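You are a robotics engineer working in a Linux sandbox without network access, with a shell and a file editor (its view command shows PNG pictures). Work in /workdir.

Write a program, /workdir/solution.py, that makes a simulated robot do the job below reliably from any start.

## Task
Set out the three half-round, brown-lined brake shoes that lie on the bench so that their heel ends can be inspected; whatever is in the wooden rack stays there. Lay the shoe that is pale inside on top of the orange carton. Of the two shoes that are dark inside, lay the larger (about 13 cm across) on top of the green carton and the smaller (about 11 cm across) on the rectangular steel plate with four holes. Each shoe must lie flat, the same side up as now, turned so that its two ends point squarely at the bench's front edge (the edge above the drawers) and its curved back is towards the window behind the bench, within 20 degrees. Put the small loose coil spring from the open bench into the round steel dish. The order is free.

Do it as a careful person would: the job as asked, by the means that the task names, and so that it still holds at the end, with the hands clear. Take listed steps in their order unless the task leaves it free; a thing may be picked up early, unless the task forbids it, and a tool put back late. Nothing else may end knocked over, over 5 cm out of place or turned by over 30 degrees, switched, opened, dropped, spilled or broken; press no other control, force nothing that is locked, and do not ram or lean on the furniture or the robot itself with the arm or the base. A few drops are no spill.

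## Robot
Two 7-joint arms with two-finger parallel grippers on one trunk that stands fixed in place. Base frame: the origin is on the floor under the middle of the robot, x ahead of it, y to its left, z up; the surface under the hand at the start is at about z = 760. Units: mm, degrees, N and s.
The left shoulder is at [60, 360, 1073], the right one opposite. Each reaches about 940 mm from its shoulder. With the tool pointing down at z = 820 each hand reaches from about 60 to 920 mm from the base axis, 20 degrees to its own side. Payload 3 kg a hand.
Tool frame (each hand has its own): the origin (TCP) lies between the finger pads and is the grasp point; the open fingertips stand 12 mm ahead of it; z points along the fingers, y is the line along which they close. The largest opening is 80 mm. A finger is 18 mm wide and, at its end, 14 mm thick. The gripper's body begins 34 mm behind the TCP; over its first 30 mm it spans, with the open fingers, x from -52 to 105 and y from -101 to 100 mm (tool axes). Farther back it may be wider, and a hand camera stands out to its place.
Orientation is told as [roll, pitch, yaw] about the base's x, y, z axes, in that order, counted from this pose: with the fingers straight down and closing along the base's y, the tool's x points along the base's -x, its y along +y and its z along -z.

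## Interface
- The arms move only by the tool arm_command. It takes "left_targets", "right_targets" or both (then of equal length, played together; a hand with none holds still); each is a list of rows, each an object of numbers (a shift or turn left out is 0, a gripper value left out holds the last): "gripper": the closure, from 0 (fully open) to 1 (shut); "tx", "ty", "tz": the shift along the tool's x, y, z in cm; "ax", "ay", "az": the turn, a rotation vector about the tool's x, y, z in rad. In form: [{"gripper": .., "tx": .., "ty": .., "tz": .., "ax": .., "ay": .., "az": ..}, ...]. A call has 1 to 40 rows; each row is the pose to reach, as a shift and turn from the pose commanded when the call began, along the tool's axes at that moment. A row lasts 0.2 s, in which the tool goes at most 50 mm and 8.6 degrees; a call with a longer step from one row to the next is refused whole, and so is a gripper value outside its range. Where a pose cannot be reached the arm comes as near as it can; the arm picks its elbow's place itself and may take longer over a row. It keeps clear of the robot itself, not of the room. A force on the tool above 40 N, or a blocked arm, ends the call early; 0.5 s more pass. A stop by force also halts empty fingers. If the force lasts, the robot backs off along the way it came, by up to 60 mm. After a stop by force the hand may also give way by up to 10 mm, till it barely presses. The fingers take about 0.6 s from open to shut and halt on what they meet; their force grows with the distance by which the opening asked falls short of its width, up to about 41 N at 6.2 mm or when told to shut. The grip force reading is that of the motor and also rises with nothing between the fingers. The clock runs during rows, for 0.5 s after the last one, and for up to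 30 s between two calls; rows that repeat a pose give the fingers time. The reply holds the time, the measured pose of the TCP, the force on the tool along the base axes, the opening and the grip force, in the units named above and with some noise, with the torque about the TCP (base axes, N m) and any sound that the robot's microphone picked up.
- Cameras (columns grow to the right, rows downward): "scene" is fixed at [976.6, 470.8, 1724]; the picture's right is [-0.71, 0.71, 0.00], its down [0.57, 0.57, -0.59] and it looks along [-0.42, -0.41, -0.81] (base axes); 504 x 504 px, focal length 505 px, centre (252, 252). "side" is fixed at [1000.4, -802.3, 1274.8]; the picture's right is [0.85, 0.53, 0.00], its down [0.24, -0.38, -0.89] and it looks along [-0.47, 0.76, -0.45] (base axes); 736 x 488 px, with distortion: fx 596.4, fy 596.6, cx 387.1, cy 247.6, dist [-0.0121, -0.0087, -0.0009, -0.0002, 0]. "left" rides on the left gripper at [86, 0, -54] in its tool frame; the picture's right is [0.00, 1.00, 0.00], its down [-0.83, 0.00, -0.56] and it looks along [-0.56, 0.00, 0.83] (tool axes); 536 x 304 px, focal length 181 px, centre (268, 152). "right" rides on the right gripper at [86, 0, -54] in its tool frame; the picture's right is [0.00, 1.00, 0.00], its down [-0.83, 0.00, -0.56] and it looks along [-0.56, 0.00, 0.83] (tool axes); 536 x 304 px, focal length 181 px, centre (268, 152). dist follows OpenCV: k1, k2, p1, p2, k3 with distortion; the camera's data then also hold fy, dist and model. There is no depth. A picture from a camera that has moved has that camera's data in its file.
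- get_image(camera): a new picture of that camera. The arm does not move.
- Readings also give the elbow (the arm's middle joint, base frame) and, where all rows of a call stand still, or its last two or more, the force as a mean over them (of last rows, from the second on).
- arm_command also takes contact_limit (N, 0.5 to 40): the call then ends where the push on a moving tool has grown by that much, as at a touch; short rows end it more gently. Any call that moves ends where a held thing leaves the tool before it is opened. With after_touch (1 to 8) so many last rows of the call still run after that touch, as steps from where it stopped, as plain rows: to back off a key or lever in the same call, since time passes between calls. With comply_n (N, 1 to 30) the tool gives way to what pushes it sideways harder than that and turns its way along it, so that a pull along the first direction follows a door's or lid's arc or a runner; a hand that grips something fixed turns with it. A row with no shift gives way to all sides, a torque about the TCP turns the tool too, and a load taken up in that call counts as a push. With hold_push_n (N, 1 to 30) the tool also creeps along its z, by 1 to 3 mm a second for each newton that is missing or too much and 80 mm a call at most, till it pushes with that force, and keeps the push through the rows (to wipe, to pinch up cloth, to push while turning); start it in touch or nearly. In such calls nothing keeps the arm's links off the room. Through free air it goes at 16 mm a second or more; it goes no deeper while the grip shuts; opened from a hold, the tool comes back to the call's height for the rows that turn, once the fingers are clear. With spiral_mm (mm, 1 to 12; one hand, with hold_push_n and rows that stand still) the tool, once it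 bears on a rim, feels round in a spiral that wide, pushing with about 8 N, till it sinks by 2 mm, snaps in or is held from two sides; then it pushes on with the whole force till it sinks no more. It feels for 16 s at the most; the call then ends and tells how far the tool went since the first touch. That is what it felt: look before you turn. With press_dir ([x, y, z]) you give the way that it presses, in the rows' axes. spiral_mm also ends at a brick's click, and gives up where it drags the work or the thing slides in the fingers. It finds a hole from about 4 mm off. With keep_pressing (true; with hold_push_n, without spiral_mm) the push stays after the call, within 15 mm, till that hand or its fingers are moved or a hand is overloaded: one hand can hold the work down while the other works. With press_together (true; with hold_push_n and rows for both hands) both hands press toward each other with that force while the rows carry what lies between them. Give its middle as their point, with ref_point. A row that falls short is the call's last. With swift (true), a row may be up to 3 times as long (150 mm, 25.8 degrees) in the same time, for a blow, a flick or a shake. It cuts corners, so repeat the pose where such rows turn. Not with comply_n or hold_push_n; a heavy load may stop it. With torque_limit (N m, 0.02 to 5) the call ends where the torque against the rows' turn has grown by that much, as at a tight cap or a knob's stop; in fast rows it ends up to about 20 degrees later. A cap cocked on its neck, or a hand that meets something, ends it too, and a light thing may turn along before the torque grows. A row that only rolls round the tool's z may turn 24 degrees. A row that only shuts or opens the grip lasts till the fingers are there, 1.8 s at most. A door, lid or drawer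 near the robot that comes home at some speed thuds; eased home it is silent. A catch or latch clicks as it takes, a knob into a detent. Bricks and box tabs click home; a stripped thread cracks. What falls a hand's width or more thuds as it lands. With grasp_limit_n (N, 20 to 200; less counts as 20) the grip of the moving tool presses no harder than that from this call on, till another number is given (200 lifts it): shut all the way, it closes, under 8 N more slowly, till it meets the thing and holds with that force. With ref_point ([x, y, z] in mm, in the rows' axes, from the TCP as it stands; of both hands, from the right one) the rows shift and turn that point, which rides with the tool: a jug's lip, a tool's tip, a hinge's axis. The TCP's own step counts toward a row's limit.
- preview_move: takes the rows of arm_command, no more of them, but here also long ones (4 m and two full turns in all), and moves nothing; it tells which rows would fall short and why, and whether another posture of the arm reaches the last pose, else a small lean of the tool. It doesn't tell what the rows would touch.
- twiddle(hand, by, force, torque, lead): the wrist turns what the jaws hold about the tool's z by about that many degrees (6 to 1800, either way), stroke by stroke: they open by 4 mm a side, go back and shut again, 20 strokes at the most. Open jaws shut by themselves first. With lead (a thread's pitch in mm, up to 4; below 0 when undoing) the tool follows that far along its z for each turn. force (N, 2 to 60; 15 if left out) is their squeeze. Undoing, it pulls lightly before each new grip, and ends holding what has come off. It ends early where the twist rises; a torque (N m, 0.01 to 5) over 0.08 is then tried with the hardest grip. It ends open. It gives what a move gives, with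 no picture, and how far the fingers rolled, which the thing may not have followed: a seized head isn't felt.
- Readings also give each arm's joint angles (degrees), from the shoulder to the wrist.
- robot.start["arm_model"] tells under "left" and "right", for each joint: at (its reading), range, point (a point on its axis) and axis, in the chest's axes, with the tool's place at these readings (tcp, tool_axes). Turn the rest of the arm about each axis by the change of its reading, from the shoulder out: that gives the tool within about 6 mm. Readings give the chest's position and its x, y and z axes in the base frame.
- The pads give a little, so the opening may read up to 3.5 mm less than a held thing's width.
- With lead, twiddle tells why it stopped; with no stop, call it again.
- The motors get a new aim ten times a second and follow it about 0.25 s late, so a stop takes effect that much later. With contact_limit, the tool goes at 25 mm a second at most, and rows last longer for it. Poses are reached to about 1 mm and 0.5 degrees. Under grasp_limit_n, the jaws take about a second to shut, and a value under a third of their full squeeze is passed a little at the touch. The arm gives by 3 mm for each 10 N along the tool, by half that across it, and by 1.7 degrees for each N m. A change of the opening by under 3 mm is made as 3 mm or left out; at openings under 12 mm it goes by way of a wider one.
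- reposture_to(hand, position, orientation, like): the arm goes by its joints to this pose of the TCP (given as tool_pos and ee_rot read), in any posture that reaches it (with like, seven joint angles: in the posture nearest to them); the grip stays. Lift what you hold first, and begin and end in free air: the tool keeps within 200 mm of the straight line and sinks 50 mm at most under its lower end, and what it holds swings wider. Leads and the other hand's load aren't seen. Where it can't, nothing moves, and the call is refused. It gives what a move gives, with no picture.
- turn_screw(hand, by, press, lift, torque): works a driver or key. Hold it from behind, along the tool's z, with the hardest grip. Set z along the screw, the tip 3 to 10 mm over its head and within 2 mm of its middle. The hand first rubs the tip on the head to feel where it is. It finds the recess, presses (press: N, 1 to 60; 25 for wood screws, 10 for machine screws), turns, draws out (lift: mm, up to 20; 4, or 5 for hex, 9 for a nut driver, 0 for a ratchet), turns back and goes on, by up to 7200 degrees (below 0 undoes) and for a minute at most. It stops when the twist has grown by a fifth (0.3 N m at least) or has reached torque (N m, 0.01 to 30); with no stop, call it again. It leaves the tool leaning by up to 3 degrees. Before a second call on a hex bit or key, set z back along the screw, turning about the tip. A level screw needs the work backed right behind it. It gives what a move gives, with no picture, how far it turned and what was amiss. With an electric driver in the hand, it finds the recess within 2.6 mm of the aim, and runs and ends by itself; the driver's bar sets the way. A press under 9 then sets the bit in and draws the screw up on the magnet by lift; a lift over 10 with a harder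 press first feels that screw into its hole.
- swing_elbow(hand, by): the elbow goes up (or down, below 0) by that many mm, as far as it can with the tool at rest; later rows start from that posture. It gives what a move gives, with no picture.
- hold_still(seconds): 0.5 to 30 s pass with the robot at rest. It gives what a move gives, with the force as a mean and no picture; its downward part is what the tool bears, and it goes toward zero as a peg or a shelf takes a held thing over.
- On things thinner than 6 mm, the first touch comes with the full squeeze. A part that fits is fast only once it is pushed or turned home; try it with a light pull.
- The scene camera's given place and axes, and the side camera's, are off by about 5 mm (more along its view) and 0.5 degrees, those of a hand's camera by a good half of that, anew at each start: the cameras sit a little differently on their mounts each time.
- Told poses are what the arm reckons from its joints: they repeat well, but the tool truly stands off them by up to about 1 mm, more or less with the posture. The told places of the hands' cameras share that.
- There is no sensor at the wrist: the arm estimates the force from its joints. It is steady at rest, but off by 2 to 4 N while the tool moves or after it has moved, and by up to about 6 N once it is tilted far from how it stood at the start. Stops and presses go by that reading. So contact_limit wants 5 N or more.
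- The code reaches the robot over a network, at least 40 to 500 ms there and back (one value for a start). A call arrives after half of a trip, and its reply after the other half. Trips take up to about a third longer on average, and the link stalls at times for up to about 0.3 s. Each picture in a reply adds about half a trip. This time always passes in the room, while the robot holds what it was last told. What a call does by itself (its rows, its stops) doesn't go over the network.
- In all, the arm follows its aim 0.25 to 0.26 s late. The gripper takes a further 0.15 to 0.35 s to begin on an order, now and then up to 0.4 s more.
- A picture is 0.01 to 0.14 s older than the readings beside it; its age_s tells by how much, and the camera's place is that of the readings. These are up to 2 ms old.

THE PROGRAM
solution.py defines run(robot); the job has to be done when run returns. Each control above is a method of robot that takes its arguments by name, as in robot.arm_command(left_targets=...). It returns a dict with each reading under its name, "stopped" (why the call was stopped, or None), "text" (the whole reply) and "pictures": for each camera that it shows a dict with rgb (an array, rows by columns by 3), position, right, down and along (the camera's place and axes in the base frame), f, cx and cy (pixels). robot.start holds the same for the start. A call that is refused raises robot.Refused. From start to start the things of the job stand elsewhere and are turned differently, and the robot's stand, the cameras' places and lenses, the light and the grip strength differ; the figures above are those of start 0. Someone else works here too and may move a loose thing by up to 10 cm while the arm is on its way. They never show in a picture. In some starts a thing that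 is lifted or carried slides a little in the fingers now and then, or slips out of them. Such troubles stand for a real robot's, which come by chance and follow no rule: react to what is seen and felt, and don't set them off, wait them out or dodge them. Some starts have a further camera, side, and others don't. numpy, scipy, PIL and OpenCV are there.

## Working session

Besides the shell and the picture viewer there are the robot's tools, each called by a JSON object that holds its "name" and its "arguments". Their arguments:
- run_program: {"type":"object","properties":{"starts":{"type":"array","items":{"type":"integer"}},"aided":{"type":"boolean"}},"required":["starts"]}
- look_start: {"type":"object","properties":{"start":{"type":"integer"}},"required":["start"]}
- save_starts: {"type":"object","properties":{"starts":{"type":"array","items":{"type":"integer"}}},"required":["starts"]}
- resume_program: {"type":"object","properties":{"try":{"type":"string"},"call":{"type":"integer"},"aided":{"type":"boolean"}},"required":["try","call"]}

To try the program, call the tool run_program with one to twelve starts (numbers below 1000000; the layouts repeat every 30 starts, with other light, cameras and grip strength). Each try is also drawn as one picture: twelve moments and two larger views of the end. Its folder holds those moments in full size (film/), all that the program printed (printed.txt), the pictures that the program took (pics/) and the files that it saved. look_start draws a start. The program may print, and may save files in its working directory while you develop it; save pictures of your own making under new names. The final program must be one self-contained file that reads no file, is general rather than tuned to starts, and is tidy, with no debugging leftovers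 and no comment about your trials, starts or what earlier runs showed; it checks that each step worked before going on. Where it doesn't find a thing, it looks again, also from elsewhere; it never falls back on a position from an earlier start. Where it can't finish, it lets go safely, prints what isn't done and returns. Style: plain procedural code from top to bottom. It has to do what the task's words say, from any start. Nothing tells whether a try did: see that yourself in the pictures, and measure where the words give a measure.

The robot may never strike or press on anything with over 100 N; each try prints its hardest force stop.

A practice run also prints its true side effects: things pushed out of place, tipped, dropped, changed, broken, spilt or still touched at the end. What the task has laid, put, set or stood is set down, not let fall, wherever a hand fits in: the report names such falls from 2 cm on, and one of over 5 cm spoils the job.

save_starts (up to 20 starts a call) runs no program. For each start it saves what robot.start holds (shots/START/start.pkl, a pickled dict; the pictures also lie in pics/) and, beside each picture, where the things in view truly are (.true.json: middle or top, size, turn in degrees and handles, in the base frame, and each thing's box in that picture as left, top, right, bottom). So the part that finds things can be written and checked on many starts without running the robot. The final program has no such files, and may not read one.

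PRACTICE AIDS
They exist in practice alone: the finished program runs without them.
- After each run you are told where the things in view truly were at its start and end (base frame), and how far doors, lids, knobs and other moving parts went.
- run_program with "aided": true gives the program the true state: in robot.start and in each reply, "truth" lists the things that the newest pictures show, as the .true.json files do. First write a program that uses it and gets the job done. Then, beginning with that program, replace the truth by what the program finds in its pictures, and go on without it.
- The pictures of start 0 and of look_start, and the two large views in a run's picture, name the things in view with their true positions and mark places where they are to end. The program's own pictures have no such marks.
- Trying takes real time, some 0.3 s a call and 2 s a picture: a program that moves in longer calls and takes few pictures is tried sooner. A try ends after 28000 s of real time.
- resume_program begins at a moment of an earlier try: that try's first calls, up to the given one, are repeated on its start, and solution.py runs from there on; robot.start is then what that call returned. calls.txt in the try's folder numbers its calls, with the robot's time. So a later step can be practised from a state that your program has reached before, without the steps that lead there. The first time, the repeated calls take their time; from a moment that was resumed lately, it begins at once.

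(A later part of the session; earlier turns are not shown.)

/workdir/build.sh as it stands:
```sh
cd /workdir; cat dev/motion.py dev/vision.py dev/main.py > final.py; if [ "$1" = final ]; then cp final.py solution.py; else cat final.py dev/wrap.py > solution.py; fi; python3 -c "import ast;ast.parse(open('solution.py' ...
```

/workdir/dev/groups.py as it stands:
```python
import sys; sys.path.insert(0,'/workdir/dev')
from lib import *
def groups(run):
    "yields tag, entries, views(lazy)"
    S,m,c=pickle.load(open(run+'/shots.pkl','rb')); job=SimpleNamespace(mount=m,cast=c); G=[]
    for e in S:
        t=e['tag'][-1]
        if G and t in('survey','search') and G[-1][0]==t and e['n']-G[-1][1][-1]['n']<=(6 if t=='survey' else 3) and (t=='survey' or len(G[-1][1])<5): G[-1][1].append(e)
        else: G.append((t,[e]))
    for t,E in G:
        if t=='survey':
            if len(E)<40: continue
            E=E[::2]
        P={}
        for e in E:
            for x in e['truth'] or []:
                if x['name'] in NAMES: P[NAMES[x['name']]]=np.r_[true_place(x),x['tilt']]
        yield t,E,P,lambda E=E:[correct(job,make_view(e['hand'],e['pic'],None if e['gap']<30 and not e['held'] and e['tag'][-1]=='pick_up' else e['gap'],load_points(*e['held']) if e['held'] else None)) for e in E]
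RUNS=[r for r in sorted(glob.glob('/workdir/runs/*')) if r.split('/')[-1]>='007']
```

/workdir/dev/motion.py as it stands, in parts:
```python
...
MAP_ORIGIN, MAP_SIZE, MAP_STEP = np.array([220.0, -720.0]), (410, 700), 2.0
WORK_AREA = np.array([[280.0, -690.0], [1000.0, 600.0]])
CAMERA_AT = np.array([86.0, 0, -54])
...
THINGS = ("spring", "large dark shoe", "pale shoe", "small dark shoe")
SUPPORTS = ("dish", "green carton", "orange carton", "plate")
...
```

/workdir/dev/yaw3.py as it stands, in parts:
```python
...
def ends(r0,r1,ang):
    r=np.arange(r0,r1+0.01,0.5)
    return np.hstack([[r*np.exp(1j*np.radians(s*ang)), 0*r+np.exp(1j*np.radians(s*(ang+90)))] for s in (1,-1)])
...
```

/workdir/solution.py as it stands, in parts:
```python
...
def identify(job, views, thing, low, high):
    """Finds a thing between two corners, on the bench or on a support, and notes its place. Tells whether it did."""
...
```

```bash
cd /workdir/runs && ls 014_start28 014_start28/film | tr '\n' ' '; echo; for s in 20 21 22 23 24 25 26 27 28 29; do echo "$s printed:[$(cat 014_start$s/printed.txt | head -c 200)] left-tool:$(grep -c -i 'left the tool' 014_start$s/calls.txt)"; done; sed -n '120,124p' 014_start28/calls.txt | cut -c1-250; grep -i -h 'stop' 014_start2[68]/calls.txt | cut -c1-200 | head -20
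```

```text
014_start28: calls.txt film film.png pics printed.txt solution.py  014_start28/film: 00_0s.png 01_16s.png 02_34s.png 03_62s.png 04_81s.png 05_100s.png 06_122s.png 07_178s.png 08_215s.png 09_273s.png 10_321s.png 11_359s.png 
20 printed:[] left-tool:0
21 printed:[] left-tool:0
22 printed:[] left-tool:0
23 printed:[] left-tool:0
24 printed:[] left-tool:0
25 printed:[] left-tool:0
26 printed:[] left-tool:0
27 printed:[] left-tool:0
28 printed:[] left-tool:0
29 printed:[] left-tool:0
120 154.5 s arm_command
121 154.6 s get_image
122 156.8 s arm_command
123 156.9 s get_image
124 157.8 s arm_command
```

View /workdir/runs/014_start28/film.png

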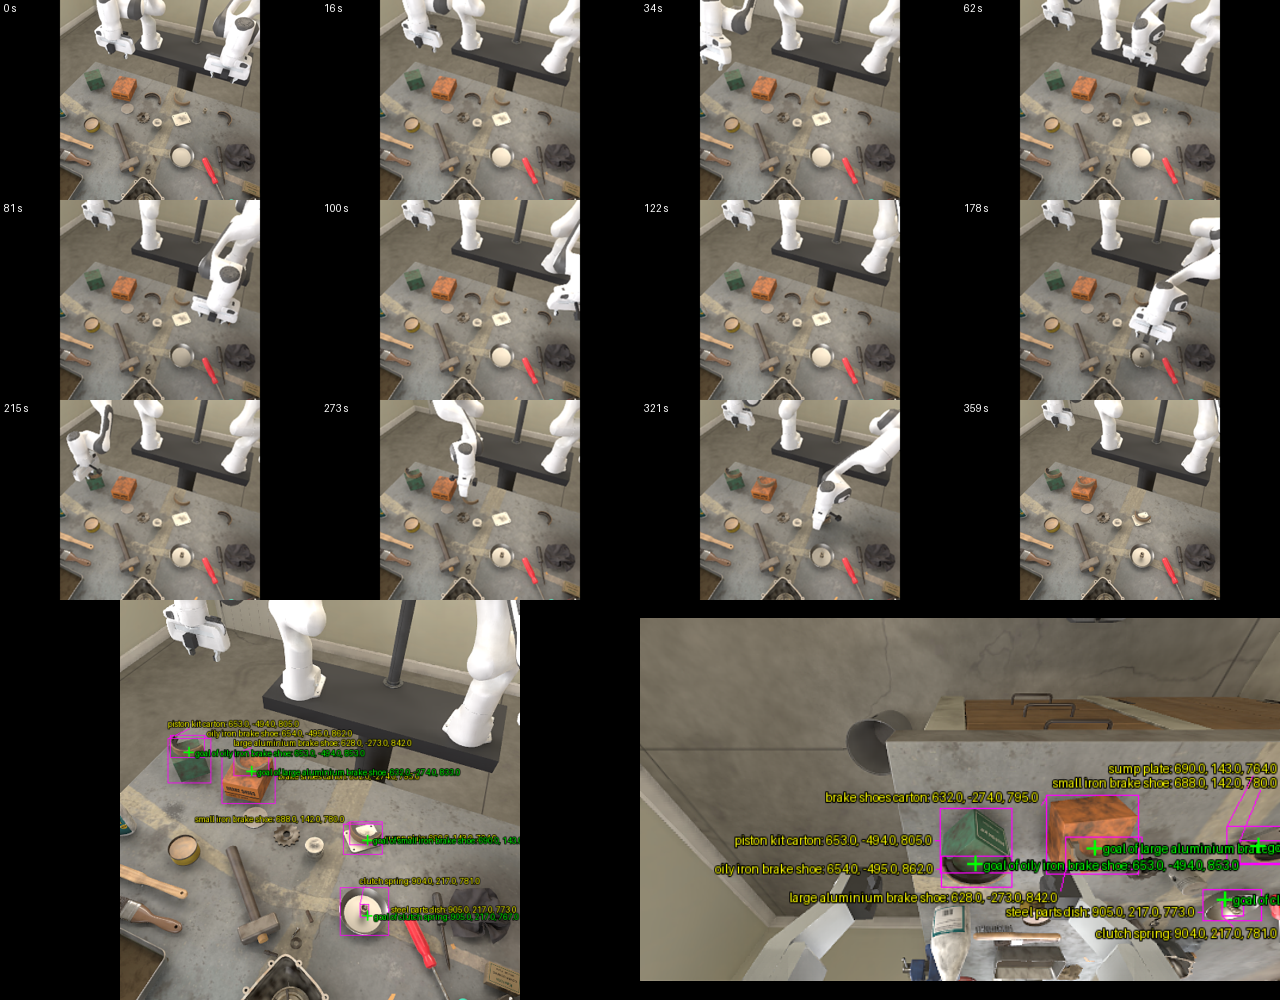

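```bash
cd /workdir/runs && for s in 26 28; do echo $s; ls 014_start$s/pics | grep png | tail -n +58 | tr '\n' ' ' | sed 's/.png//g'; echo; done; python3 - <<'E'
import cv2,glob,numpy as np
ims=[]
for s in range(20,30):
    f=sorted(glob.glob(f'014_start{s}/film/*.png'))[-1]; im=cv2.imread(f)
    im=cv2.resize(im,(504,504))[60:430]; cv2.putText(im,str(s),(5,25),0,.8,(0,255,255),2); ims.append(im)
ims+= [0*ims[0]]*2
cv2.imwrite('/tmp/ends.png',np.vstack([np.hstack(ims[i:i+3]) for i in range(0,12,3)]))
E
```

```text
26
126_left 129_left 131_left 133_left 136_left 140_left 142_left 144_left 146_left 148_left 151_left 153_left 158_left 161_left 167_left 174_left 178_right 180_right 185_right 188_right 195_right 197_right 199_right 204_right 207_right 215_right 219_left 221_left 225_left 228_left 235_left 237_left 240_right 243_right 246_left 
28
127_left 129_left 131_left 134_left 136_left 141_left 143_left 150_left 157_left 162_right 164_right 169_right 172_right 179_right 182_right 184_right 188_right 194_right 196_right 198_right 200_right 202_right 205_right 207_right 209_right 211_right 213_right 215_right 217_right 220_right 222_right 226_right 229_right 236_right 239_left 241_left 246_left 249_left 256_left 258_left 261_right 265_right 269_left 
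```

View /tmp/ends.png

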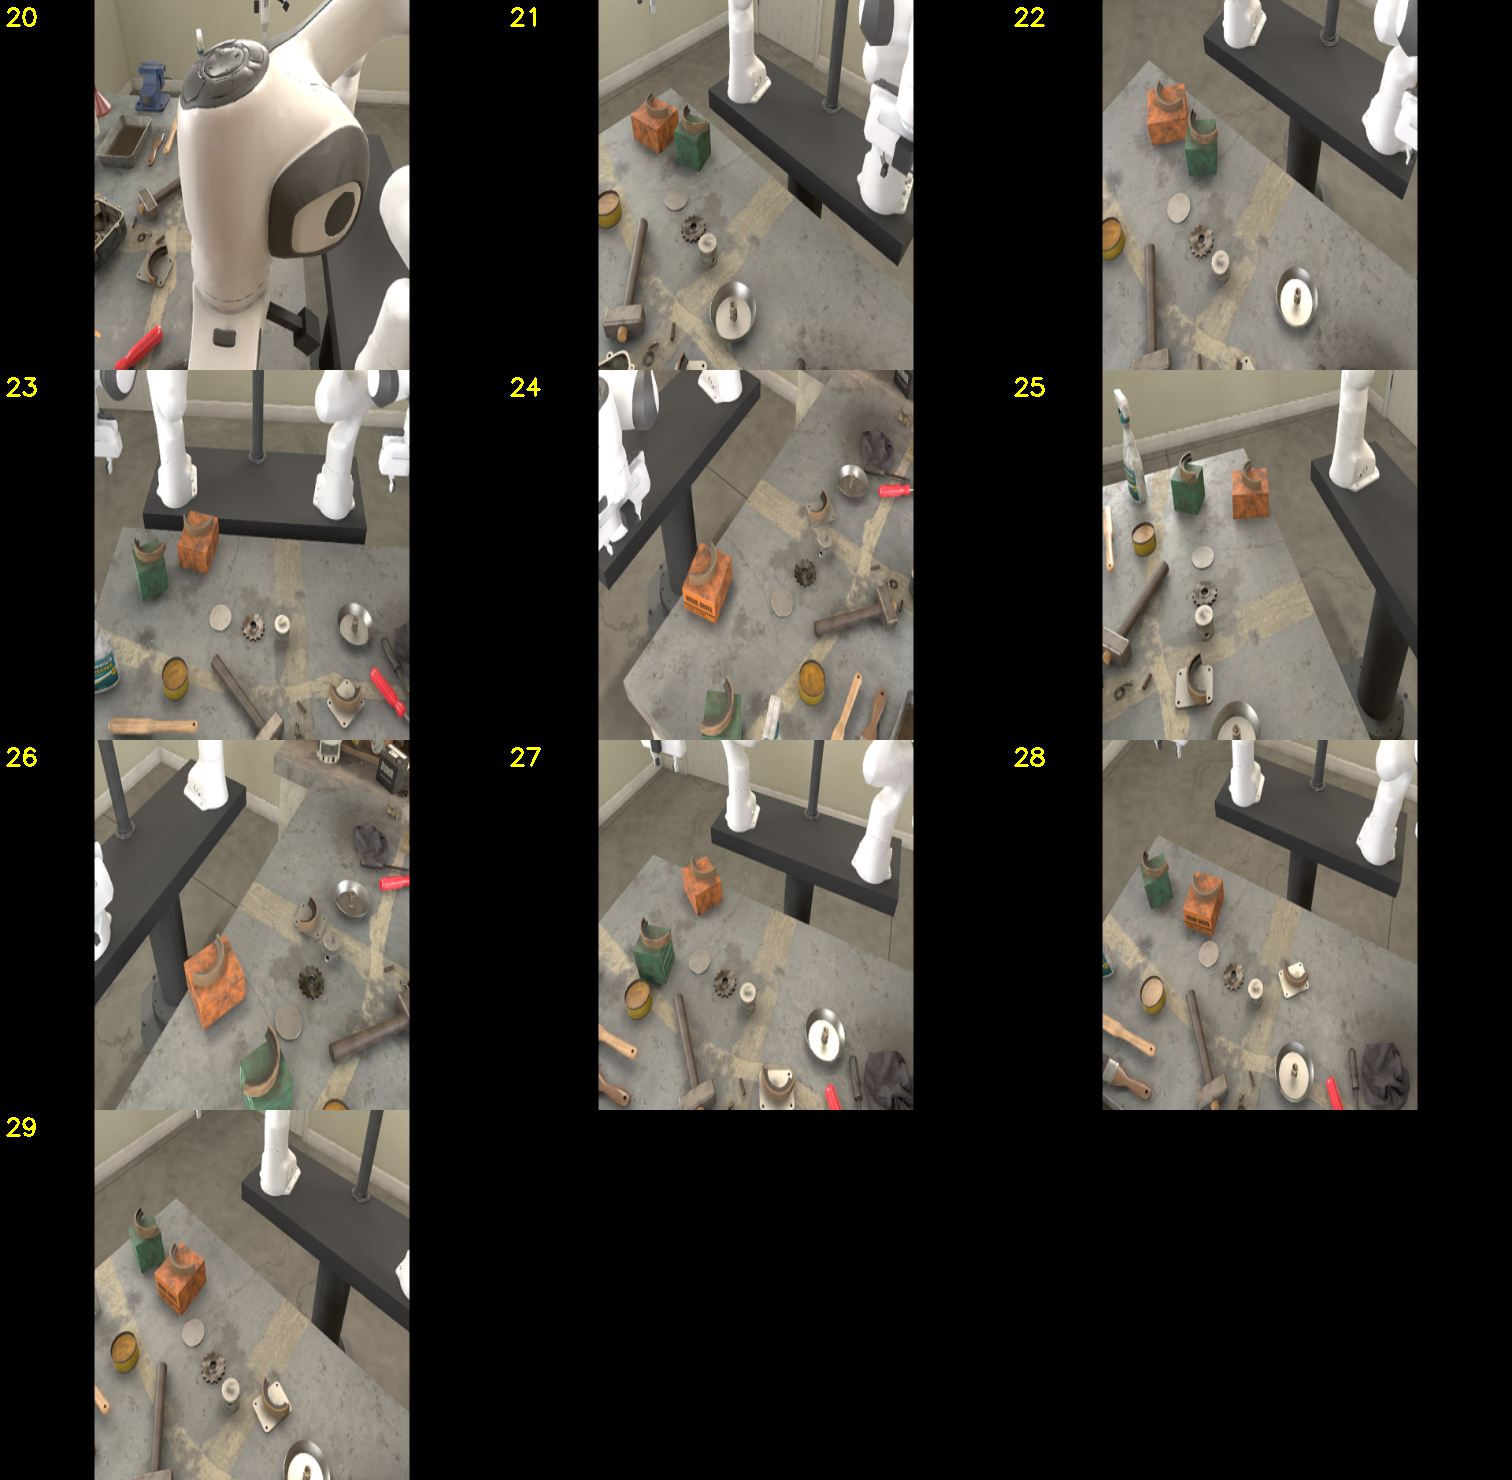

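```bash
cd /workdir/runs && python3 - <<'E'
import cv2,glob,numpy as np
def sheet(s,ns):
    ims=[]
    for n in ns:
        f=glob.glob(f'014_start{s}/pics/{n}_*.png')[0]; im=cv2.resize(cv2.imread(f),None,fx=.7,fy=.7); cv2.putText(im,f'{s}:{n}',(5,20),0,.6,(0,255,255),2); ims.append(im)
    return ims
ims=sheet(26,[129,131,133,136,140,142,151,153])+sheet(28,[127,129,131,134,182,184,188,194,196,205,207,209,217,220,222,226])
cv2.imwrite('/tmp/x.png',np.vstack([np.hstack(ims[i:i+4]) for i in range(0,24,4)]))
E
for s in 20 21 22 23 24 25 27 29; do echo -n "$s:$(ls 014_start$s/pics | grep -c png) "; done
```

```text
20:85 21:85 22:85 23:85 24:85 25:85 27:85 29:85 
```

View /tmp/x.png

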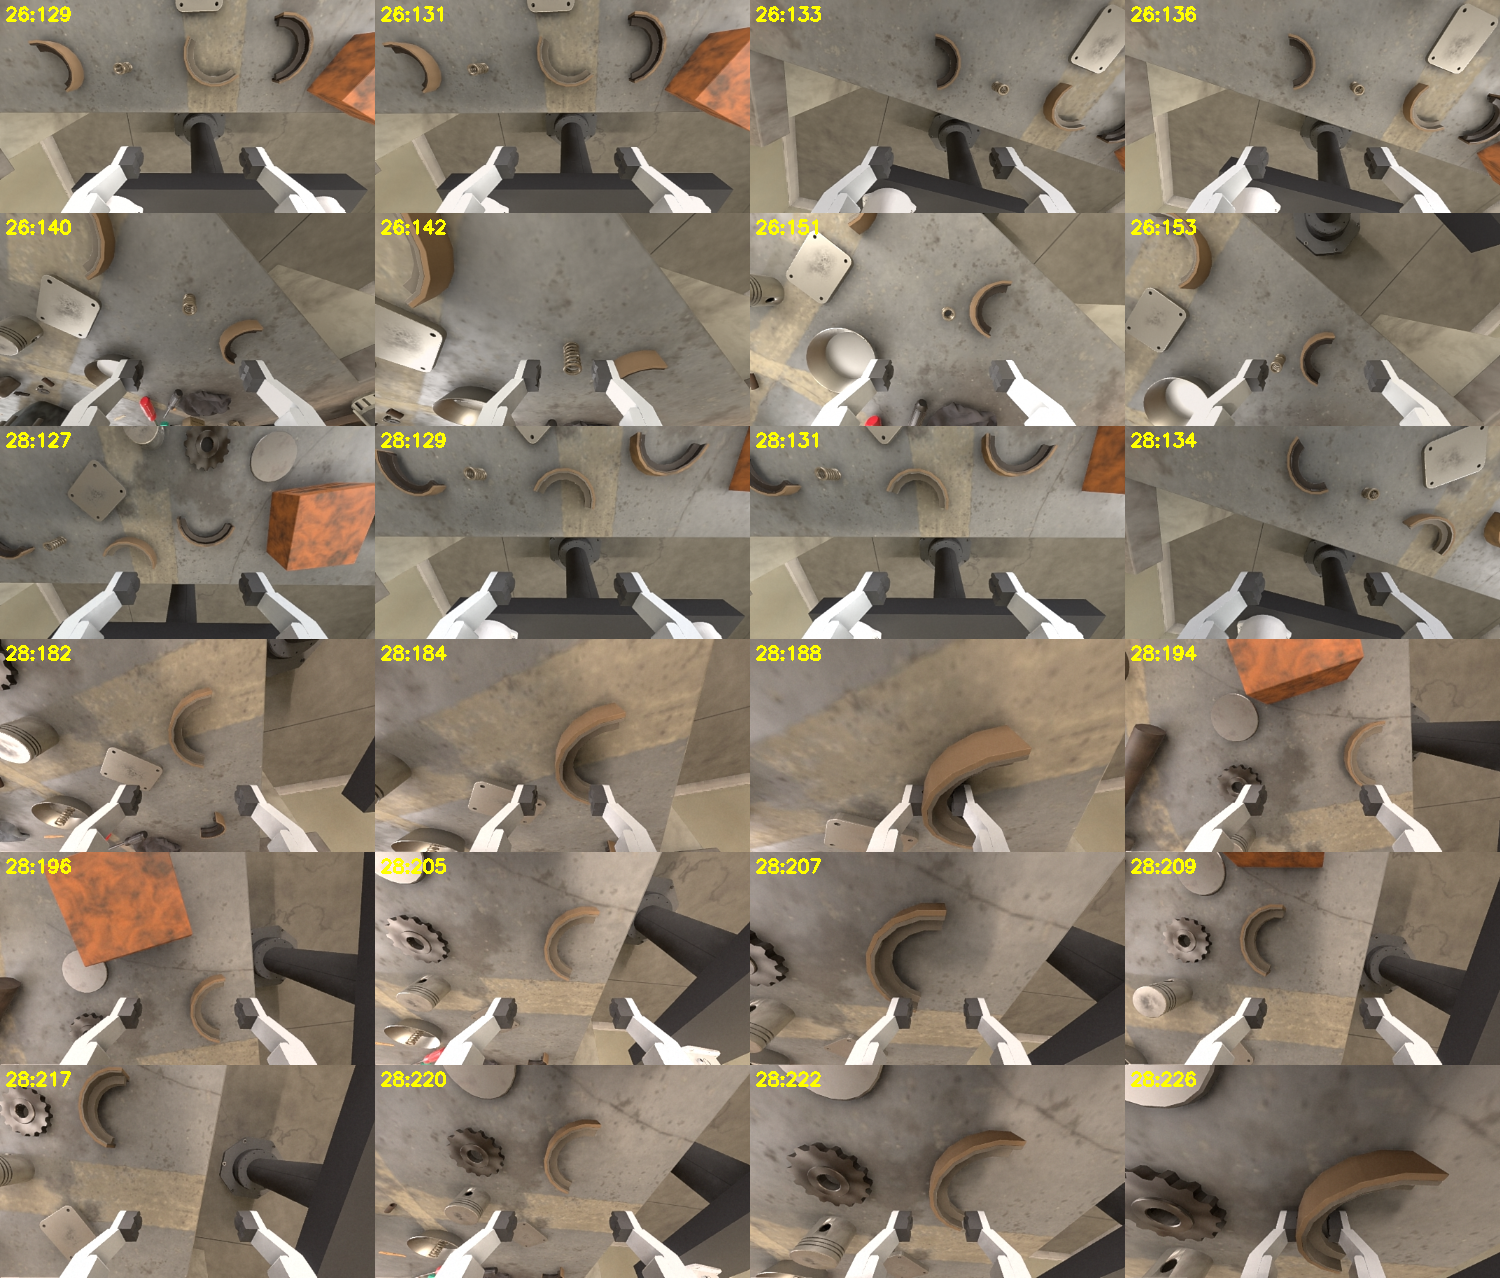

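```bash
cd /workdir && cp solution.py solution_passed_10of10.py && sed -i 's/WORK_AREA = np.array(\[\[280.0, -690.0\], \[1000.0, 600.0\]\])/WORK_AREA = np.array([[240.0, -690.0], [1000.0, 620.0]])/' dev/motion.py && grep -n '^WORK_AREA' dev/motion.py && cd dev && cat > t_area.py <<'E'
from groups import *
for run in [r for r in RUNS if r.split('/')[-1][:3] in('011','012')]:
    t,E,P,V=next(groups(run)); v=V(); job=SimpleNamespace(places={}); out=[]
    for th in SUPPORTS+THINGS: identify(job,v,th,*WORK_AREA)
    for k in SUPPORTS+THINGS:
        c=[k] if k not in('pale shoe','large dark shoe') else ['pale shoe','large dark shoe']
        out.append(min(np.hypot(*(job.places[x]-P[k][:4])[:2]) for x in c) if k in job.places else 999)
    print(run.split('_')[-1],round(max(out),1),end='; ',flush=True)
E
timeout 570 python3 t_area.py
```

```text
22:WORK_AREA = np.array([[240.0, -690.0], [1000.0, 620.0]])
start30 1.8; start31 2.1; start32 2.7; start33 1.6; start34 2.7; start35 1.5; start36 1.8; 
```

```bash
cd /workdir && pgrep -af t_area; bash build.sh final && diff solution.py solution_passed_10of10.py; md5sum solution.py
```

```text
1042 solution.py
22c22
< WORK_AREA = np.array([[240.0, -690.0], [1000.0, 620.0]])
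---
> WORK_AREA = np.array([[280.0, -690.0], [1000.0, 600.0]])
1a8c01267f3deac84ea53c232ed0e84a  solution.py
```

{"name": "run_program", "arguments": {"starts": [50,51,52,53,54,55,56,57,58,59]}}

```text
start 50: the program ran to its end; ended at 318 s after 199 calls; force stops 0; side effects: none; picture: runs/015_start50/film.png
truly, at the start (base frame, mm): large aluminium brake shoe middle [350.0, 175.0, 772.0], turned 107.0 degrees; brake shoes carton middle [438.0, -453.0, 795.0], turned 74.0 degrees; oily iron brake shoe middle [400.0, -26.0, 772.0], turned -97.0 degrees; piston kit carton middle [600.0, -472.0, 805.0], turned 94.0 degrees; small iron brake shoe middle [385.0, 309.0, 772.0], turned -161.0 degrees; sump plate middle [752.0, 179.0, 764.0], turned -11.0 degrees; clutch spring middle [594.0, 119.0, 777.0], turned -12.0 degrees; steel parts dish middle [534.0, 249.0, 773.0], turned 173.0 degrees; short black screwdriver middle [669.0, 414.0, 771.0], turned 21.0 degrees; thrust plate middle [550.0, -190.0, 763.0], turned -90.0 degrees; long red screwdriver middle [815.0, 452.0, 770.0], turned 41.0 degrees; dark oily rag middle [586.0, 497.0, 770.0], its own corners [[549.0, 543.0, 769.0], [562.0, 454.0, 760.0], [671.0, 444.0, 760.0], [651.0, 538.0, 760.0]], 56% lying open; drive sprocket middle [570.0, -70.0, 764.0], turned -90.0 degrees; carton flap middle [728.0, 562.0, 784.0], turned to -0.0 degrees (shut 0.0, open 150.0); grease tin middle [740.0, -310.0, 780.0], turned -90.0 degrees; small screw carton middle [728.0, 562.0, 772.0], turned -90.0 degrees
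truly, at the end (base frame, mm): large aluminium brake shoe middle [436.0, -456.0, 842.0], turned -92.0 degrees; brake shoes carton middle [438.0, -453.0, 795.0], turned 74.0 degrees; oily iron brake shoe middle [596.0, -471.0, 862.0], turned -93.0 degrees; piston kit carton middle [600.0, -472.0, 805.0], turned 94.0 degrees; small iron brake shoe middle [748.0, 179.0, 780.0], turned -94.0 degrees; sump plate middle [752.0, 179.0, 764.0], turned -11.0 degrees; clutch spring middle [534.0, 249.0, 781.0], turned 89.0 degrees; steel parts dish middle [534.0, 249.0, 773.0], turned 173.0 degrees; dark oily rag middle [586.0, 497.0, 770.0], its own corners [[549.0, 543.0, 769.0], [562.0, 454.0, 760.0], [671.0, 444.0, 760.0], [651.0, 538.0, 760.0]], 56% lying open; degreaser spray bottle trigger middle [762.0, -585.0, 985.0], turned to -0.0 degrees (shut 0.0, open 20.0); short black screwdriver middle [669.0, 414.0, 771.0], turned 21.0 degrees; degreaser spray bottle middle [750.0, -550.0, 895.0], turned 110.0 degrees; crumpled oily paper middle [632.0, 689.0, 769.0], its own corners [[609.0, 711.0, 783.0], [610.0, 670.0, 769.0], [652.0, 666.0, 762.0], [652.0, 713.0, 760.0]], 59% lying open; carton flap middle [728.0, 562.0, 784.0], turned to -0.0 degrees (shut 0.0, open 150.0); alternator pulley middle [247.0, 866.0, 878.0], turned to -0.0 degrees (shut 0.0, open 360.0); small screw carton middle [728.0, 562.0, 772.0], turned -90.0 degrees
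truly, parts that move: carton flap turns from 0 (shut) to 150 (open) degrees: -0 at the start, -0 to -0 on the way, -0 at the end; degreaser spray bottle trigger turns from 0 (shut) to 20 (open) degrees: -0 at the start, -0 to -0 on the way, -0 at the end; alternator pulley turns from 0 (shut) to 360 (open) degrees: -0 at the start, -0 to -0 on the way, -0 at the end; vice jaw slides from 0 (shut) to 80 (open) mm: -0 at the start, -0 to -0 on the way, -0 at the end

start 51: the program ran to its end; ended at 358 s after 213 calls; force stops 0; side effects: none; picture: runs/015_start51/film.png
truly, at the start (base frame, mm): large aluminium brake shoe middle [451.0, 143.0, 772.0], turned -81.0 degrees; brake shoes carton middle [498.0, -418.0, 795.0], turned -77.0 degrees; oily iron brake shoe middle [426.0, -45.0, 772.0], turned 93.0 degrees; piston kit carton middle [455.0, -226.0, 805.0], turned -71.0 degrees; small iron brake shoe middle [411.0, 461.0, 772.0], turned -80.0 degrees; sump plate middle [855.0, 261.0, 764.0], turned -136.0 degrees; clutch spring middle [433.0, 348.0, 777.0], turned -81.0 degrees; steel parts dish middle [685.0, 238.0, 773.0], turned 51.0 degrees; piston middle [640.0, 80.0, 782.0], turned -90.0 degrees; thrust plate middle [600.0, -140.0, 763.0], turned -90.0 degrees; drive sprocket middle [620.0, -20.0, 764.0], turned -90.0 degrees; short black screwdriver middle [719.0, 464.0, 771.0], turned 21.0 degrees; dark oily rag middle [636.0, 547.0, 770.0], its own corners [[599.0, 593.0, 769.0], [612.0, 504.0, 760.0], [721.0, 494.0, 760.0], [701.0, 588.0, 760.0]], 56% lying open; dowel sleeve middle [818.0, 143.0, 764.0], turned -42.0 degrees; long red screwdriver middle [865.0, 502.0, 770.0], turned 41.0 degrees
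truly, at the end (base frame, mm): large aluminium brake shoe middle [495.0, -418.0, 842.0], turned -90.0 degrees; brake shoes carton middle [498.0, -418.0, 795.0], turned -77.0 degrees; oily iron brake shoe middle [451.0, -226.0, 862.0], turned -90.0 degrees; piston kit carton middle [455.0, -226.0, 805.0], turned -71.0 degrees; small iron brake shoe middle [852.0, 261.0, 780.0], turned -90.0 degrees; sump plate middle [855.0, 261.0, 764.0], turned -136.0 degrees; clutch spring middle [683.0, 239.0, 781.0], turned -100.0 degrees; steel parts dish middle [685.0, 238.0, 773.0], turned 51.0 degrees; dark oily rag middle [636.0, 547.0, 770.0], its own corners [[599.0, 593.0, 769.0], [612.0, 504.0, 760.0], [721.0, 494.0, 760.0], [701.0, 588.0, 760.0]], 56% lying open; short black screwdriver middle [719.0, 464.0, 771.0], turned 21.0 degrees; degreaser spray bottle middle [800.0, -500.0, 895.0], turned 110.0 degrees; gasket crumb middle [745.0, 498.0, 760.0], turned -90.0 degrees; crumpled oily paper middle [682.0, 739.0, 769.0], its own corners [[659.0, 761.0, 783.0], [660.0, 720.0, 769.0], [702.0, 716.0, 762.0], [702.0, 763.0, 760.0]], 59% lying open
truly, parts that move: degreaser spray bottle trigger turns from 0 (shut) to 20 (open) degrees: -0 at the start, -0 to -0 on the way, -0 at the end; vice jaw slides from 0 (shut) to 80 (open) mm: -0 at the start, -0 to -0 on the way, -0 at the end; carton flap turns from 0 (shut) to 150 (open) degrees: -0 at the start, -0 to -0 on the way, -0 at the end; top drawer slides from 0 (shut) to 340 (open) mm: 0 at the start, 0 to 0 on the way, 0 at the end

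start 52: the program ran to its end; ended at 357 s after 199 calls; force stops 0; side effects: none; picture: runs/015_start52/film.png
truly, at the start (base frame, mm): large aluminium brake shoe middle [529.0, 196.0, 772.0], turned 100.0 degrees; brake shoes carton middle [530.0, -346.0, 795.0], turned -45.0 degrees; oily iron brake shoe middle [544.0, 18.0, 772.0], turned -126.0 degrees; piston kit carton middle [546.0, -160.0, 805.0], turned -53.0 degrees; small iron brake shoe middle [544.0, 482.0, 772.0], turned 17.0 degrees; sump plate middle [881.0, 280.0, 764.0], turned -106.0 degrees; clutch spring middle [454.0, 307.0, 777.0], turned 13.0 degrees; steel parts dish middle [659.0, 307.0, 773.0], turned -165.0 degrees; dark oily rag middle [736.0, 547.0, 770.0], its own corners [[699.0, 593.0, 769.0], [711.0, 504.0, 760.0], [821.0, 495.0, 760.0], [801.0, 588.0, 760.0]], 56% lying open; short black screwdriver middle [819.0, 464.0, 771.0], turned 21.0 degrees; long red screwdriver middle [965.0, 502.0, 770.0], turned 41.0 degrees; thrust plate middle [700.0, -140.0, 763.0], turned -90.0 degrees; drive sprocket middle [720.0, -20.0, 764.0], turned -90.0 degrees; carton flap middle [878.0, 612.0, 784.0], turned to -0.0 degrees (shut 0.0, open 150.0)
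truly, at the end (base frame, mm): large aluminium brake shoe middle [527.0, -347.0, 842.0], turned -90.0 degrees; brake shoes carton middle [530.0, -346.0, 795.0], turned -45.0 degrees; oily iron brake shoe middle [543.0, -162.0, 862.0], turned -92.0 degrees; piston kit carton middle [546.0, -160.0, 805.0], turned -53.0 degrees; small iron brake shoe middle [877.0, 279.0, 780.0], turned -90.0 degrees; sump plate middle [881.0, 280.0, 764.0], turned -106.0 degrees; clutch spring middle [656.0, 306.0, 781.0], turned 35.0 degrees; steel parts dish middle [659.0, 307.0, 773.0], turned -165.0 degrees; dark oily rag middle [736.0, 547.0, 770.0], its own corners [[699.0, 593.0, 769.0], [711.0, 504.0, 760.0], [821.0, 495.0, 760.0], [801.0, 588.0, 760.0]], 56% lying open; alternator pulley middle [397.0, 916.0, 878.0], turned to -0.0 degrees (shut 0.0, open 360.0)
truly, parts that move: carton flap turns from 0 (shut) to 150 (open) degrees: -0 at the start, -0 to -0 on the way, -0 at the end; alternator pulley turns from 0 (shut) to 360 (open) degrees: -0 at the start, -0 to -0 on the way, -0 at the end; degreaser spray bottle trigger turns from 0 (shut) to 20 (open) degrees: -0 at the start, -0 to -0 on the way, -0 at the end

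start 53: the program ran to its end; ended at 343 s after 202 calls; force stops 0; side effects: none; picture: runs/015_start53/film.png
truly, at the start (base frame, mm): large aluminium brake shoe middle [342.0, 195.0, 772.0], turned 86.0 degrees; brake shoes carton middle [329.0, -205.0, 795.0], turned 169.0 degrees; oily iron brake shoe middle [375.0, 13.0, 772.0], turned -18.0 degrees; piston kit carton middle [455.0, -365.0, 805.0], turned -59.0 degrees; small iron brake shoe middle [372.0, 388.0, 772.0], turned 77.0 degrees; sump plate middle [750.0, 333.0, 764.0], turned -48.0 degrees; clutch spring middle [294.0, 342.0, 777.0], turned 9.0 degrees; steel parts dish middle [552.0, 385.0, 773.0], turned 87.0 degrees; thrust plate middle [550.0, -90.0, 763.0], turned -90.0 degrees; drive sprocket middle [570.0, 30.0, 764.0], turned -90.0 degrees; short black screwdriver middle [669.0, 514.0, 771.0], turned 21.0 degrees; grease tin middle [740.0, -210.0, 780.0], turned -90.0 degrees; piston middle [590.0, 130.0, 782.0], turned -90.0 degrees; dark oily rag middle [586.0, 597.0, 770.0], its own corners [[549.0, 643.0, 769.0], [562.0, 554.0, 760.0], [671.0, 544.0, 760.0], [651.0, 638.0, 760.0]], 56% lying open; club hammer middle [777.0, 14.0, 778.0], turned -132.0 degrees; long red screwdriver middle [815.0, 552.0, 770.0], turned 41.0 degrees
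truly, at the end (base frame, mm): large aluminium brake shoe middle [328.0, -205.0, 842.0], turned -88.0 degrees; brake shoes carton middle [329.0, -205.0, 795.0], turned 169.0 degrees; oily iron brake shoe middle [455.0, -363.0, 862.0], turned -87.0 degrees; piston kit carton middle [455.0, -365.0, 805.0], turned -59.0 degrees; small iron brake shoe middle [749.0, 333.0, 780.0], turned -91.0 degrees; sump plate middle [750.0, 333.0, 764.0], turned -48.0 degrees; clutch spring middle [553.0, 385.0, 781.0], turned 69.0 degrees; steel parts dish middle [552.0, 385.0, 773.0], turned 87.0 degrees; dark oily rag middle [586.0, 597.0, 770.0], its own corners [[549.0, 643.0, 769.0], [562.0, 554.0, 760.0], [671.0, 544.0, 760.0], [651.0, 638.0, 760.0]], 56% lying open; degreaser spray bottle trigger middle [762.0, -485.0, 985.0], turned to -0.0 degrees (shut 0.0, open 20.0); short black screwdriver middle [669.0, 514.0, 771.0], turned 21.0 degrees; degreaser spray bottle middle [750.0, -450.0, 895.0], turned 110.0 degrees; gasket crumb middle [695.0, 548.0, 760.0], turned -90.0 degrees; long red screwdriver middle [815.0, 552.0, 770.0], turned 41.0 degrees; carton flap middle [728.0, 662.0, 784.0], turned to -0.0 degrees (shut 0.0, open 150.0); small screw carton middle [728.0, 662.0, 772.0], turned -90.0 degrees
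truly, parts that move: degreaser spray bottle trigger turns from 0 (shut) to 20 (open) degrees: -0 at the start, -0 to -0 on the way, -0 at the end; carton flap turns from 0 (shut) to 150 (open) degrees: -0 at the start, -0 to -0 on the way, -0 at the end; vice jaw slides from 0 (shut) to 80 (open) mm: -0 at the start, -0 to -0 on the way, -0 at the end; vice screw bar turns from 0 (shut) to 200 (open) degrees: -0 at the start, -0 to -0 on the way, -0 at the end

start 54: the program ran to its end; ended at 312 s after 200 calls; force stops 0; side effects: none; picture: runs/015_start54/film.png
truly, at the start (base frame, mm): large aluminium brake shoe middle [569.0, 113.0, 772.0], turned -11.0 degrees; brake shoes carton middle [524.0, -317.0, 795.0], turned -75.0 degrees; oily iron brake shoe middle [591.0, -24.0, 772.0], turned 50.0 degrees; piston kit carton middle [787.0, -554.0, 805.0], turned 31.0 degrees; small iron brake shoe middle [571.0, 385.0, 772.0], turned 28.0 degrees; sump plate middle [718.0, 133.0, 764.0], turned 51.0 degrees; clutch spring middle [476.0, 167.0, 777.0], turned 71.0 degrees; steel parts dish middle [770.0, 290.0, 773.0], turned -90.0 degrees; thrust plate middle [750.0, -190.0, 763.0], turned -90.0 degrees; short black screwdriver middle [869.0, 414.0, 771.0], turned 21.0 degrees; piston middle [790.0, 30.0, 782.0], turned -90.0 degrees; dark oily rag middle [786.0, 497.0, 770.0], its own corners [[749.0, 543.0, 769.0], [762.0, 454.0, 760.0], [871.0, 444.0, 760.0], [851.0, 538.0, 760.0]], 56% lying open; drive sprocket middle [770.0, -70.0, 764.0], turned -90.0 degrees; long red screwdriver middle [1015.0, 452.0, 770.0], turned 41.0 degrees; gasket crumb middle [895.0, 448.0, 760.0], turned -90.0 degrees
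truly, at the end (base frame, mm): large aluminium brake shoe middle [521.0, -316.0, 842.0], turned -93.0 degrees; brake shoes carton middle [524.0, -317.0, 795.0], turned -75.0 degrees; oily iron brake shoe middle [785.0, -553.0, 862.0], turned -88.0 degrees; piston kit carton middle [787.0, -554.0, 805.0], turned 31.0 degrees; small iron brake shoe middle [716.0, 130.0, 780.0], turned -90.0 degrees; sump plate middle [718.0, 133.0, 764.0], turned 51.0 degrees; clutch spring middle [770.0, 291.0, 781.0], turned 71.0 degrees; steel parts dish middle [770.0, 290.0, 773.0], turned -90.0 degrees; alternator pulley middle [447.0, 866.0, 878.0], turned to -0.0 degrees (shut 0.0, open 360.0); alternator middle [458.0, 870.0, 812.0], turned -68.0 degrees
truly, parts that move: alternator pulley turns from 0 (shut) to 360 (open) degrees: -0 at the start, -0 to -0 on the way, -0 at the end; degreaser spray bottle trigger turns from 0 (shut) to 20 (open) degrees: -0 at the start, -0 to -0 on the way, -0 at the end; carton flap turns from 0 (shut) to 150 (open) degrees: -0 at the start, -0 to -0 on the way, -0 at the end; top drawer slides from 0 (shut) to 340 (open) mm: 0 at the start, 0 to 0 on the way, 0 at the end

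start 55: the program ran to its end; ended at 408 s after 240 calls; force stops 0; side effects: none; picture: runs/015_start55/film.png
truly, at the start (base frame, mm): large aluminium brake shoe middle [590.0, 198.0, 772.0], turned 22.0 degrees; brake shoes carton middle [522.0, -338.0, 795.0], turned -16.0 degrees; oily iron brake shoe middle [570.0, -127.0, 772.0], turned 12.0 degrees; piston kit carton middle [752.0, -431.0, 805.0], turned -31.0 degrees; small iron brake shoe middle [576.0, 405.0, 772.0], turned -13.0 degrees; sump plate middle [847.0, 150.0, 764.0], turned -14.0 degrees; clutch spring middle [595.0, 33.0, 777.0], turned 14.0 degrees; steel parts dish middle [770.0, 290.0, 773.0], turned -90.0 degrees; thrust plate middle [750.0, -190.0, 763.0], turned -90.0 degrees; drive sprocket middle [770.0, -70.0, 764.0], turned -90.0 degrees; piston middle [790.0, 30.0, 782.0], turned -90.0 degrees; short black screwdriver middle [869.0, 414.0, 771.0], turned 21.0 degrees; grease tin middle [940.0, -310.0, 780.0], turned -90.0 degrees
truly, at the end (base frame, mm): large aluminium brake shoe middle [520.0, -338.0, 842.0], turned -88.0 degrees; brake shoes carton middle [522.0, -338.0, 795.0], turned -16.0 degrees; oily iron brake shoe middle [750.0, -428.0, 862.0], turned -87.0 degrees; piston kit carton middle [752.0, -431.0, 805.0], turned -31.0 degrees; small iron brake shoe middle [847.0, 143.0, 780.0], turned -97.0 degrees; sump plate middle [847.0, 150.0, 764.0], turned -14.0 degrees; clutch spring middle [771.0, 291.0, 781.0], turned 14.0 degrees; steel parts dish middle [770.0, 290.0, 773.0], turned -90.0 degrees; alternator pulley middle [447.0, 866.0, 878.0], turned to -0.0 degrees (shut 0.0, open 360.0); alternator middle [458.0, 870.0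, 812.0], turned -68.0 degrees
truly, parts that move: alternator pulley turns from 0 (shut) to 360 (open) degrees: -0 at the start, -0 to -0 on the way, -0 at the end; degreaser spray bottle trigger turns from 0 (shut) to 20 (open) degrees: -0 at the start, -0 to -0 on the way, -0 at the end; carton flap turns from 0 (shut) to 150 (open) degrees: -0 at the start, -0 to -0 on the way, -0 at the end; top drawer slides from 0 (shut) to 340 (open) mm: 0 at the start, 0 to 0 on the way, 0 at the end; right cupboard door turns from 0 (shut) to 100 (open) degrees: 0 at the start, 0 to 0 on the way, 0 at the end

start 56: the program ran to its end; ended at 421 s after 275 calls; force stops 0; side effects: none; picture: runs/015_start56/film.png
truly, at the start (base frame, mm): large aluminium brake shoe middle [553.0, 68.0, 772.0], turned 55.0 degrees; brake shoes carton middle [528.0, -245.0, 795.0], turned -116.0 degrees; oily iron brake shoe middle [588.0, -90.0, 772.0], turned -169.0 degrees; piston kit carton middle [766.0, -350.0, 805.0], turned -120.0 degrees; small iron brake shoe middle [562.0, 345.0, 772.0], turned -158.0 degrees; sump plate middle [697.0, 84.0, 764.0], turned 1.0 degrees; clutch spring middle [554.0, 227.0, 777.0], turned -113.0 degrees; steel parts dish middle [799.0, 213.0, 773.0], turned 102.0 degrees; thrust plate middle [750.0, -190.0, 763.0], turned -90.0 degrees; drive sprocket middle [770.0, -70.0, 764.0], turned -90.0 degrees; piston middle [790.0, 30.0, 782.0], turned -90.0 degrees; short black screwdriver middle [869.0, 414.0, 771.0], turned 21.0 degrees; dark oily rag middle [786.0, 497.0, 770.0], its own corners [[749.0, 543.0, 769.0], [762.0, 454.0, 760.0], [871.0, 444.0, 760.0], [851.0, 538.0, 760.0]], 56% lying open
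truly, at the end (base frame, mm): large aluminium brake shoe middle [527.0, -247.0, 842.0], turned -86.0 degrees; brake shoes carton middle [528.0, -245.0, 795.0], turned -116.0 degrees; oily iron brake shoe middle [763.0, -348.0, 862.0], turned -87.0 degrees; piston kit carton middle [766.0, -350.0, 805.0], turned -120.0 degrees; small iron brake shoe middle [695.0, 84.0, 780.0], turned -89.0 degrees; sump plate middle [697.0, 84.0, 764.0], turned 1.0 degrees; clutch spring middle [799.0, 213.0, 781.0], turned -117.0 degrees; steel parts dish middle [799.0, 213.0, 773.0], turned 102.0 degrees; alternator pulley middle [447.0, 866.0, 878.0], turned to -0.0 degrees (shut 0.0, open 360.0); alternator middle [458.0, 870.0, 812.0], turned -68.0 degrees
truly, parts that move: alternator pulley turns from 0 (shut) to 360 (open) degrees: -0 at the start, -0 to -0 on the way, -0 at the end; degreaser spray bottle trigger turns from 0 (shut) to 20 (open) degrees: -0 at the start, -0 to -0 on the way, -0 at the end; carton flap turns from 0 (shut) to 150 (open) degrees: -0 at the start, -0 to -0 on the way, -0 at the end; right cupboard door turns from 0 (shut) to 100 (open) degrees: 0 at the start, 0 to 0 on the way, 0 at the end; top drawer slides from 0 (shut) to 340 (open) mm: 0 at the start, 0 to 0 on the way, 0 at the end

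start 57: the program ran to its end; ended at 327 s after 199 calls; force stops 0; side effects: none; picture: runs/015_start57/film.png
truly, at the start (base frame, mm): large aluminium brake shoe middle [547.0, 152.0, 772.0], turned 172.0 degrees; brake shoes carton middle [526.0, -314.0, 795.0], turned -122.0 degrees; oily iron brake shoe middle [591.0, -20.0, 772.0], turned -96.0 degrees; piston kit carton middle [827.0, -324.0, 805.0], turned 104.0 degrees; small iron brake shoe middle [590.0, 325.0, 772.0], turned 44.0 degrees; sump plate middle [935.0, 188.0, 764.0], turned 115.0 degrees; clutch spring middle [489.0, 250.0, 777.0], turned 67.0 degrees; steel parts dish middle [770.0, 290.0, 773.0], turned -90.0 degrees; short black screwdriver middle [869.0, 414.0, 771.0], turned 21.0 degrees; thrust plate middle [750.0, -190.0, 763.0], turned -90.0 degrees; dark oily rag middle [786.0, 497.0, 770.0], its own corners [[749.0, 543.0, 769.0], [762.0, 454.0, 760.0], [871.0, 444.0, 760.0], [851.0, 538.0, 760.0]], 56% lying open; drive sprocket middle [770.0, -70.0, 764.0], turned -90.0 degrees; piston middle [790.0, 30.0, 782.0], turned -90.0 degrees
truly, at the end (base frame, mm): large aluminium brake shoe middle [523.0, -312.0, 842.0], turned -90.0 degrees; brake shoes carton middle [526.0, -314.0, 795.0], turned -122.0 degrees; oily iron brake shoe middle [826.0, -322.0, 862.0], turned -91.0 degrees; piston kit carton middle [827.0, -324.0, 805.0], turned 104.0 degrees; small iron brake shoe middle [933.0, 187.0, 780.0], turned -79.0 degrees; sump plate middle [935.0, 188.0, 764.0], turned 115.0 degrees; clutch spring middle [771.0, 289.0, 781.0], turned 146.0 degrees; steel parts dish middle [770.0, 290.0, 773.0], turned -90.0 degrees; alternator pulley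 middle [447.0, 866.0, 878.0], turned to -0.0 degrees (shut 0.0, open 360.0); alternator middle [458.0, 870.0, 812.0], turned -68.0 degrees
truly, parts that move: alternator pulley turns from 0 (shut) to 360 (open) degrees: -0 at the start, -0 to -0 on the way, -0 at the end; degreaser spray bottle trigger turns from 0 (shut) to 20 (open) degrees: -0 at the start, -0 to -0 on the way, -0 at the end; carton flap turns from 0 (shut) to 150 (open) degrees: -0 at the start, -0 to -0 on the way, -0 at the end

start 58: the program ran to its end; ended at 404 s after 266 calls; force stops 0; side effects: none; picture: runs/015_start58/film.png
truly, at the start (base frame, mm): large aluminium brake shoe middle [563.0, 91.0, 772.0], turned -107.0 degrees; brake shoes carton middle [632.0, -274.0, 795.0], turned 8.0 degrees; oily iron brake shoe middle [609.0, -71.0, 772.0], turned 82.0 degrees; piston kit carton middle [653.0, -494.0, 805.0], turned 139.0 degrees; small iron brake shoe middle [575.0, 386.0, 772.0], turned 53.0 degrees; sump plate middle [690.0, 143.0, 764.0], turned -49.0 degrees; clutch spring middle [584.0, 258.0, 777.0], turned -133.0 degrees; steel parts dish middle [905.0, 217.0, 773.0], turned -169.0 degrees; thrust plate middle [750.0, -190.0, 763.0], turned -90.0 degrees; drive sprocket middle [770.0, -70.0, 764.0], turned -90.0 degrees; grease tin middle [940.0, -310.0, 780.0], turned -90.0 degrees; degreaser spray bottle trigger middle [963.0, -584.0, 985.0], turned to -0.0 degrees (shut 0.0, open 20.0)
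truly, at the end (base frame, mm): large aluminium brake shoe middle [629.0, -274.0, 842.0], turned -89.0 degrees; brake shoes carton middle [632.0, -274.0, 795.0], turned 9.0 degrees; oily iron brake shoe middle [651.0, -497.0, 862.0], turned -92.0 degrees; piston kit carton middle [653.0, -494.0, 805.0], turned 139.0 degrees; small iron brake shoe middle [688.0, 141.0, 780.0], turned -83.0 degrees; sump plate middle [690.0, 143.0, 764.0], turned -48.0 degrees; clutch spring middle [907.0, 218.0, 781.0], turned 67.0 degrees; steel parts dish middle [905.0, 217.0, 773.0], turned -169.0 degrees; alternator pulley middle [447.0, 866.0, 878.0], turned to -0.0 degrees (shut 0.0, open 360.0); alternator middle [458.0, 870.0, 812.0], turned -68.0 degrees
truly, parts that move: degreaser spray bottle trigger turns from 0 (shut) to 20 (open) degrees: -0 at the start, -0 to -0 on the way, -0 at the end; alternator pulley turns from 0 (shut) to 360 (open) degrees: -0 at the start, -0 to -0 on the way, -0 at the end; carton flap turns from 0 (shut) to 150 (open) degrees: -0 at the start, -0 to -0 on the way, -0 at the end

start 59: the program ran to its end; ended at 347 s after 234 calls; force stops 0; side effects: none; picture: runs/015_start59/film.png
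truly, at the start (base frame, mm): large aluminium brake shoe middle [562.0, 64.0, 772.0], turned -11.0 degrees; brake shoes carton middle [681.0, -329.0, 795.0], turned 5.0 degrees; oily iron brake shoe middle [607.0, -104.0, 772.0], turned 25.0 degrees; piston kit carton middle [695.0, -520.0, 805.0], turned -15.0 degrees; small iron brake shoe middle [582.0, 332.0, 772.0], turned -107.0 degrees; sump plate middle [718.0, 133.0, 764.0], turned 163.0 degrees; clutch spring middle [672.0, 10.0, 777.0], turned -122.0 degrees; steel parts dish middle [770.0, 290.0, 773.0], turned -90.0 degrees; piston middle [790.0, 30.0, 782.0], turned -90.0 degrees; short black screwdriver middle [869.0, 414.0, 771.0], turned 21.0 degrees; thrust plate middle [750.0, -190.0, 763.0], turned -90.0 degrees; drive sprocket middle [770.0, -70.0, 764.0], turned -90.0 degrees; dowel sleeve middle [968.0, 93.0, 764.0], turned -42.0 degrees; dark oily rag middle [786.0, 497.0, 770.0], its own corners [[749.0, 543.0, 769.0], [762.0, 454.0, 760.0], [871.0, 444.0, 760.0], [851.0, 538.0, 760.0]], 56% lying open; long red screwdriver middle [1015.0, 452.0, 770.0], turned 41.0 degrees; gasket crumb middle [895.0, 448.0, 760.0], turned -90.0 degrees
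truly, at the end (base frame, mm): large aluminium brake shoe middle [678.0, -328.0, 842.0], turned -90.0 degrees; brake shoes carton middle [681.0, -329.0, 795.0], turned 5.0 degrees; oily iron brake shoe middle [694.0, -518.0, 862.0], turned -89.0 degrees; piston kit carton middle [695.0, -520.0, 805.0], turned -15.0 degrees; small iron brake shoe middle [715.0, 132.0, 780.0], turned -90.0 degrees; sump plate middle [718.0, 133.0, 764.0], turned 163.0 degrees; clutch spring middle [770.0, 292.0, 781.0], turned -120.0 degrees; steel parts dish middle [770.0, 290.0, 773.0], turned -90.0 degrees; alternator pulley middle [447.0, 866.0, 878.0], turned to -0.0 degrees (shut 0.0, open 360.0); alternator middle [458.0, 870.0, 812.0], turned -68.0 degrees
truly, parts that move: alternator pulley turns from 0 (shut) to 360 (open) degrees: -0 at the start, -0 to -0 on the way, -0 at the end; degreaser spray bottle trigger turns from 0 (shut) to 20 (open) degrees: -0 at the start, -0 to -0 on the way, -0 at the end; carton flap turns from 0 (shut) to 150 (open) degrees: -0 at the start, -0 to -0 on the way, -0 at the end; top drawer slides from 0 (shut) to 340 (open) mm: 0 at the start, 0 to 0 on the way, 0 at the end; right cupboard door turns from 0 (shut) to 100 (open) degrees: 0 at the start, 0 to 0 on the way, 0 at the end
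```

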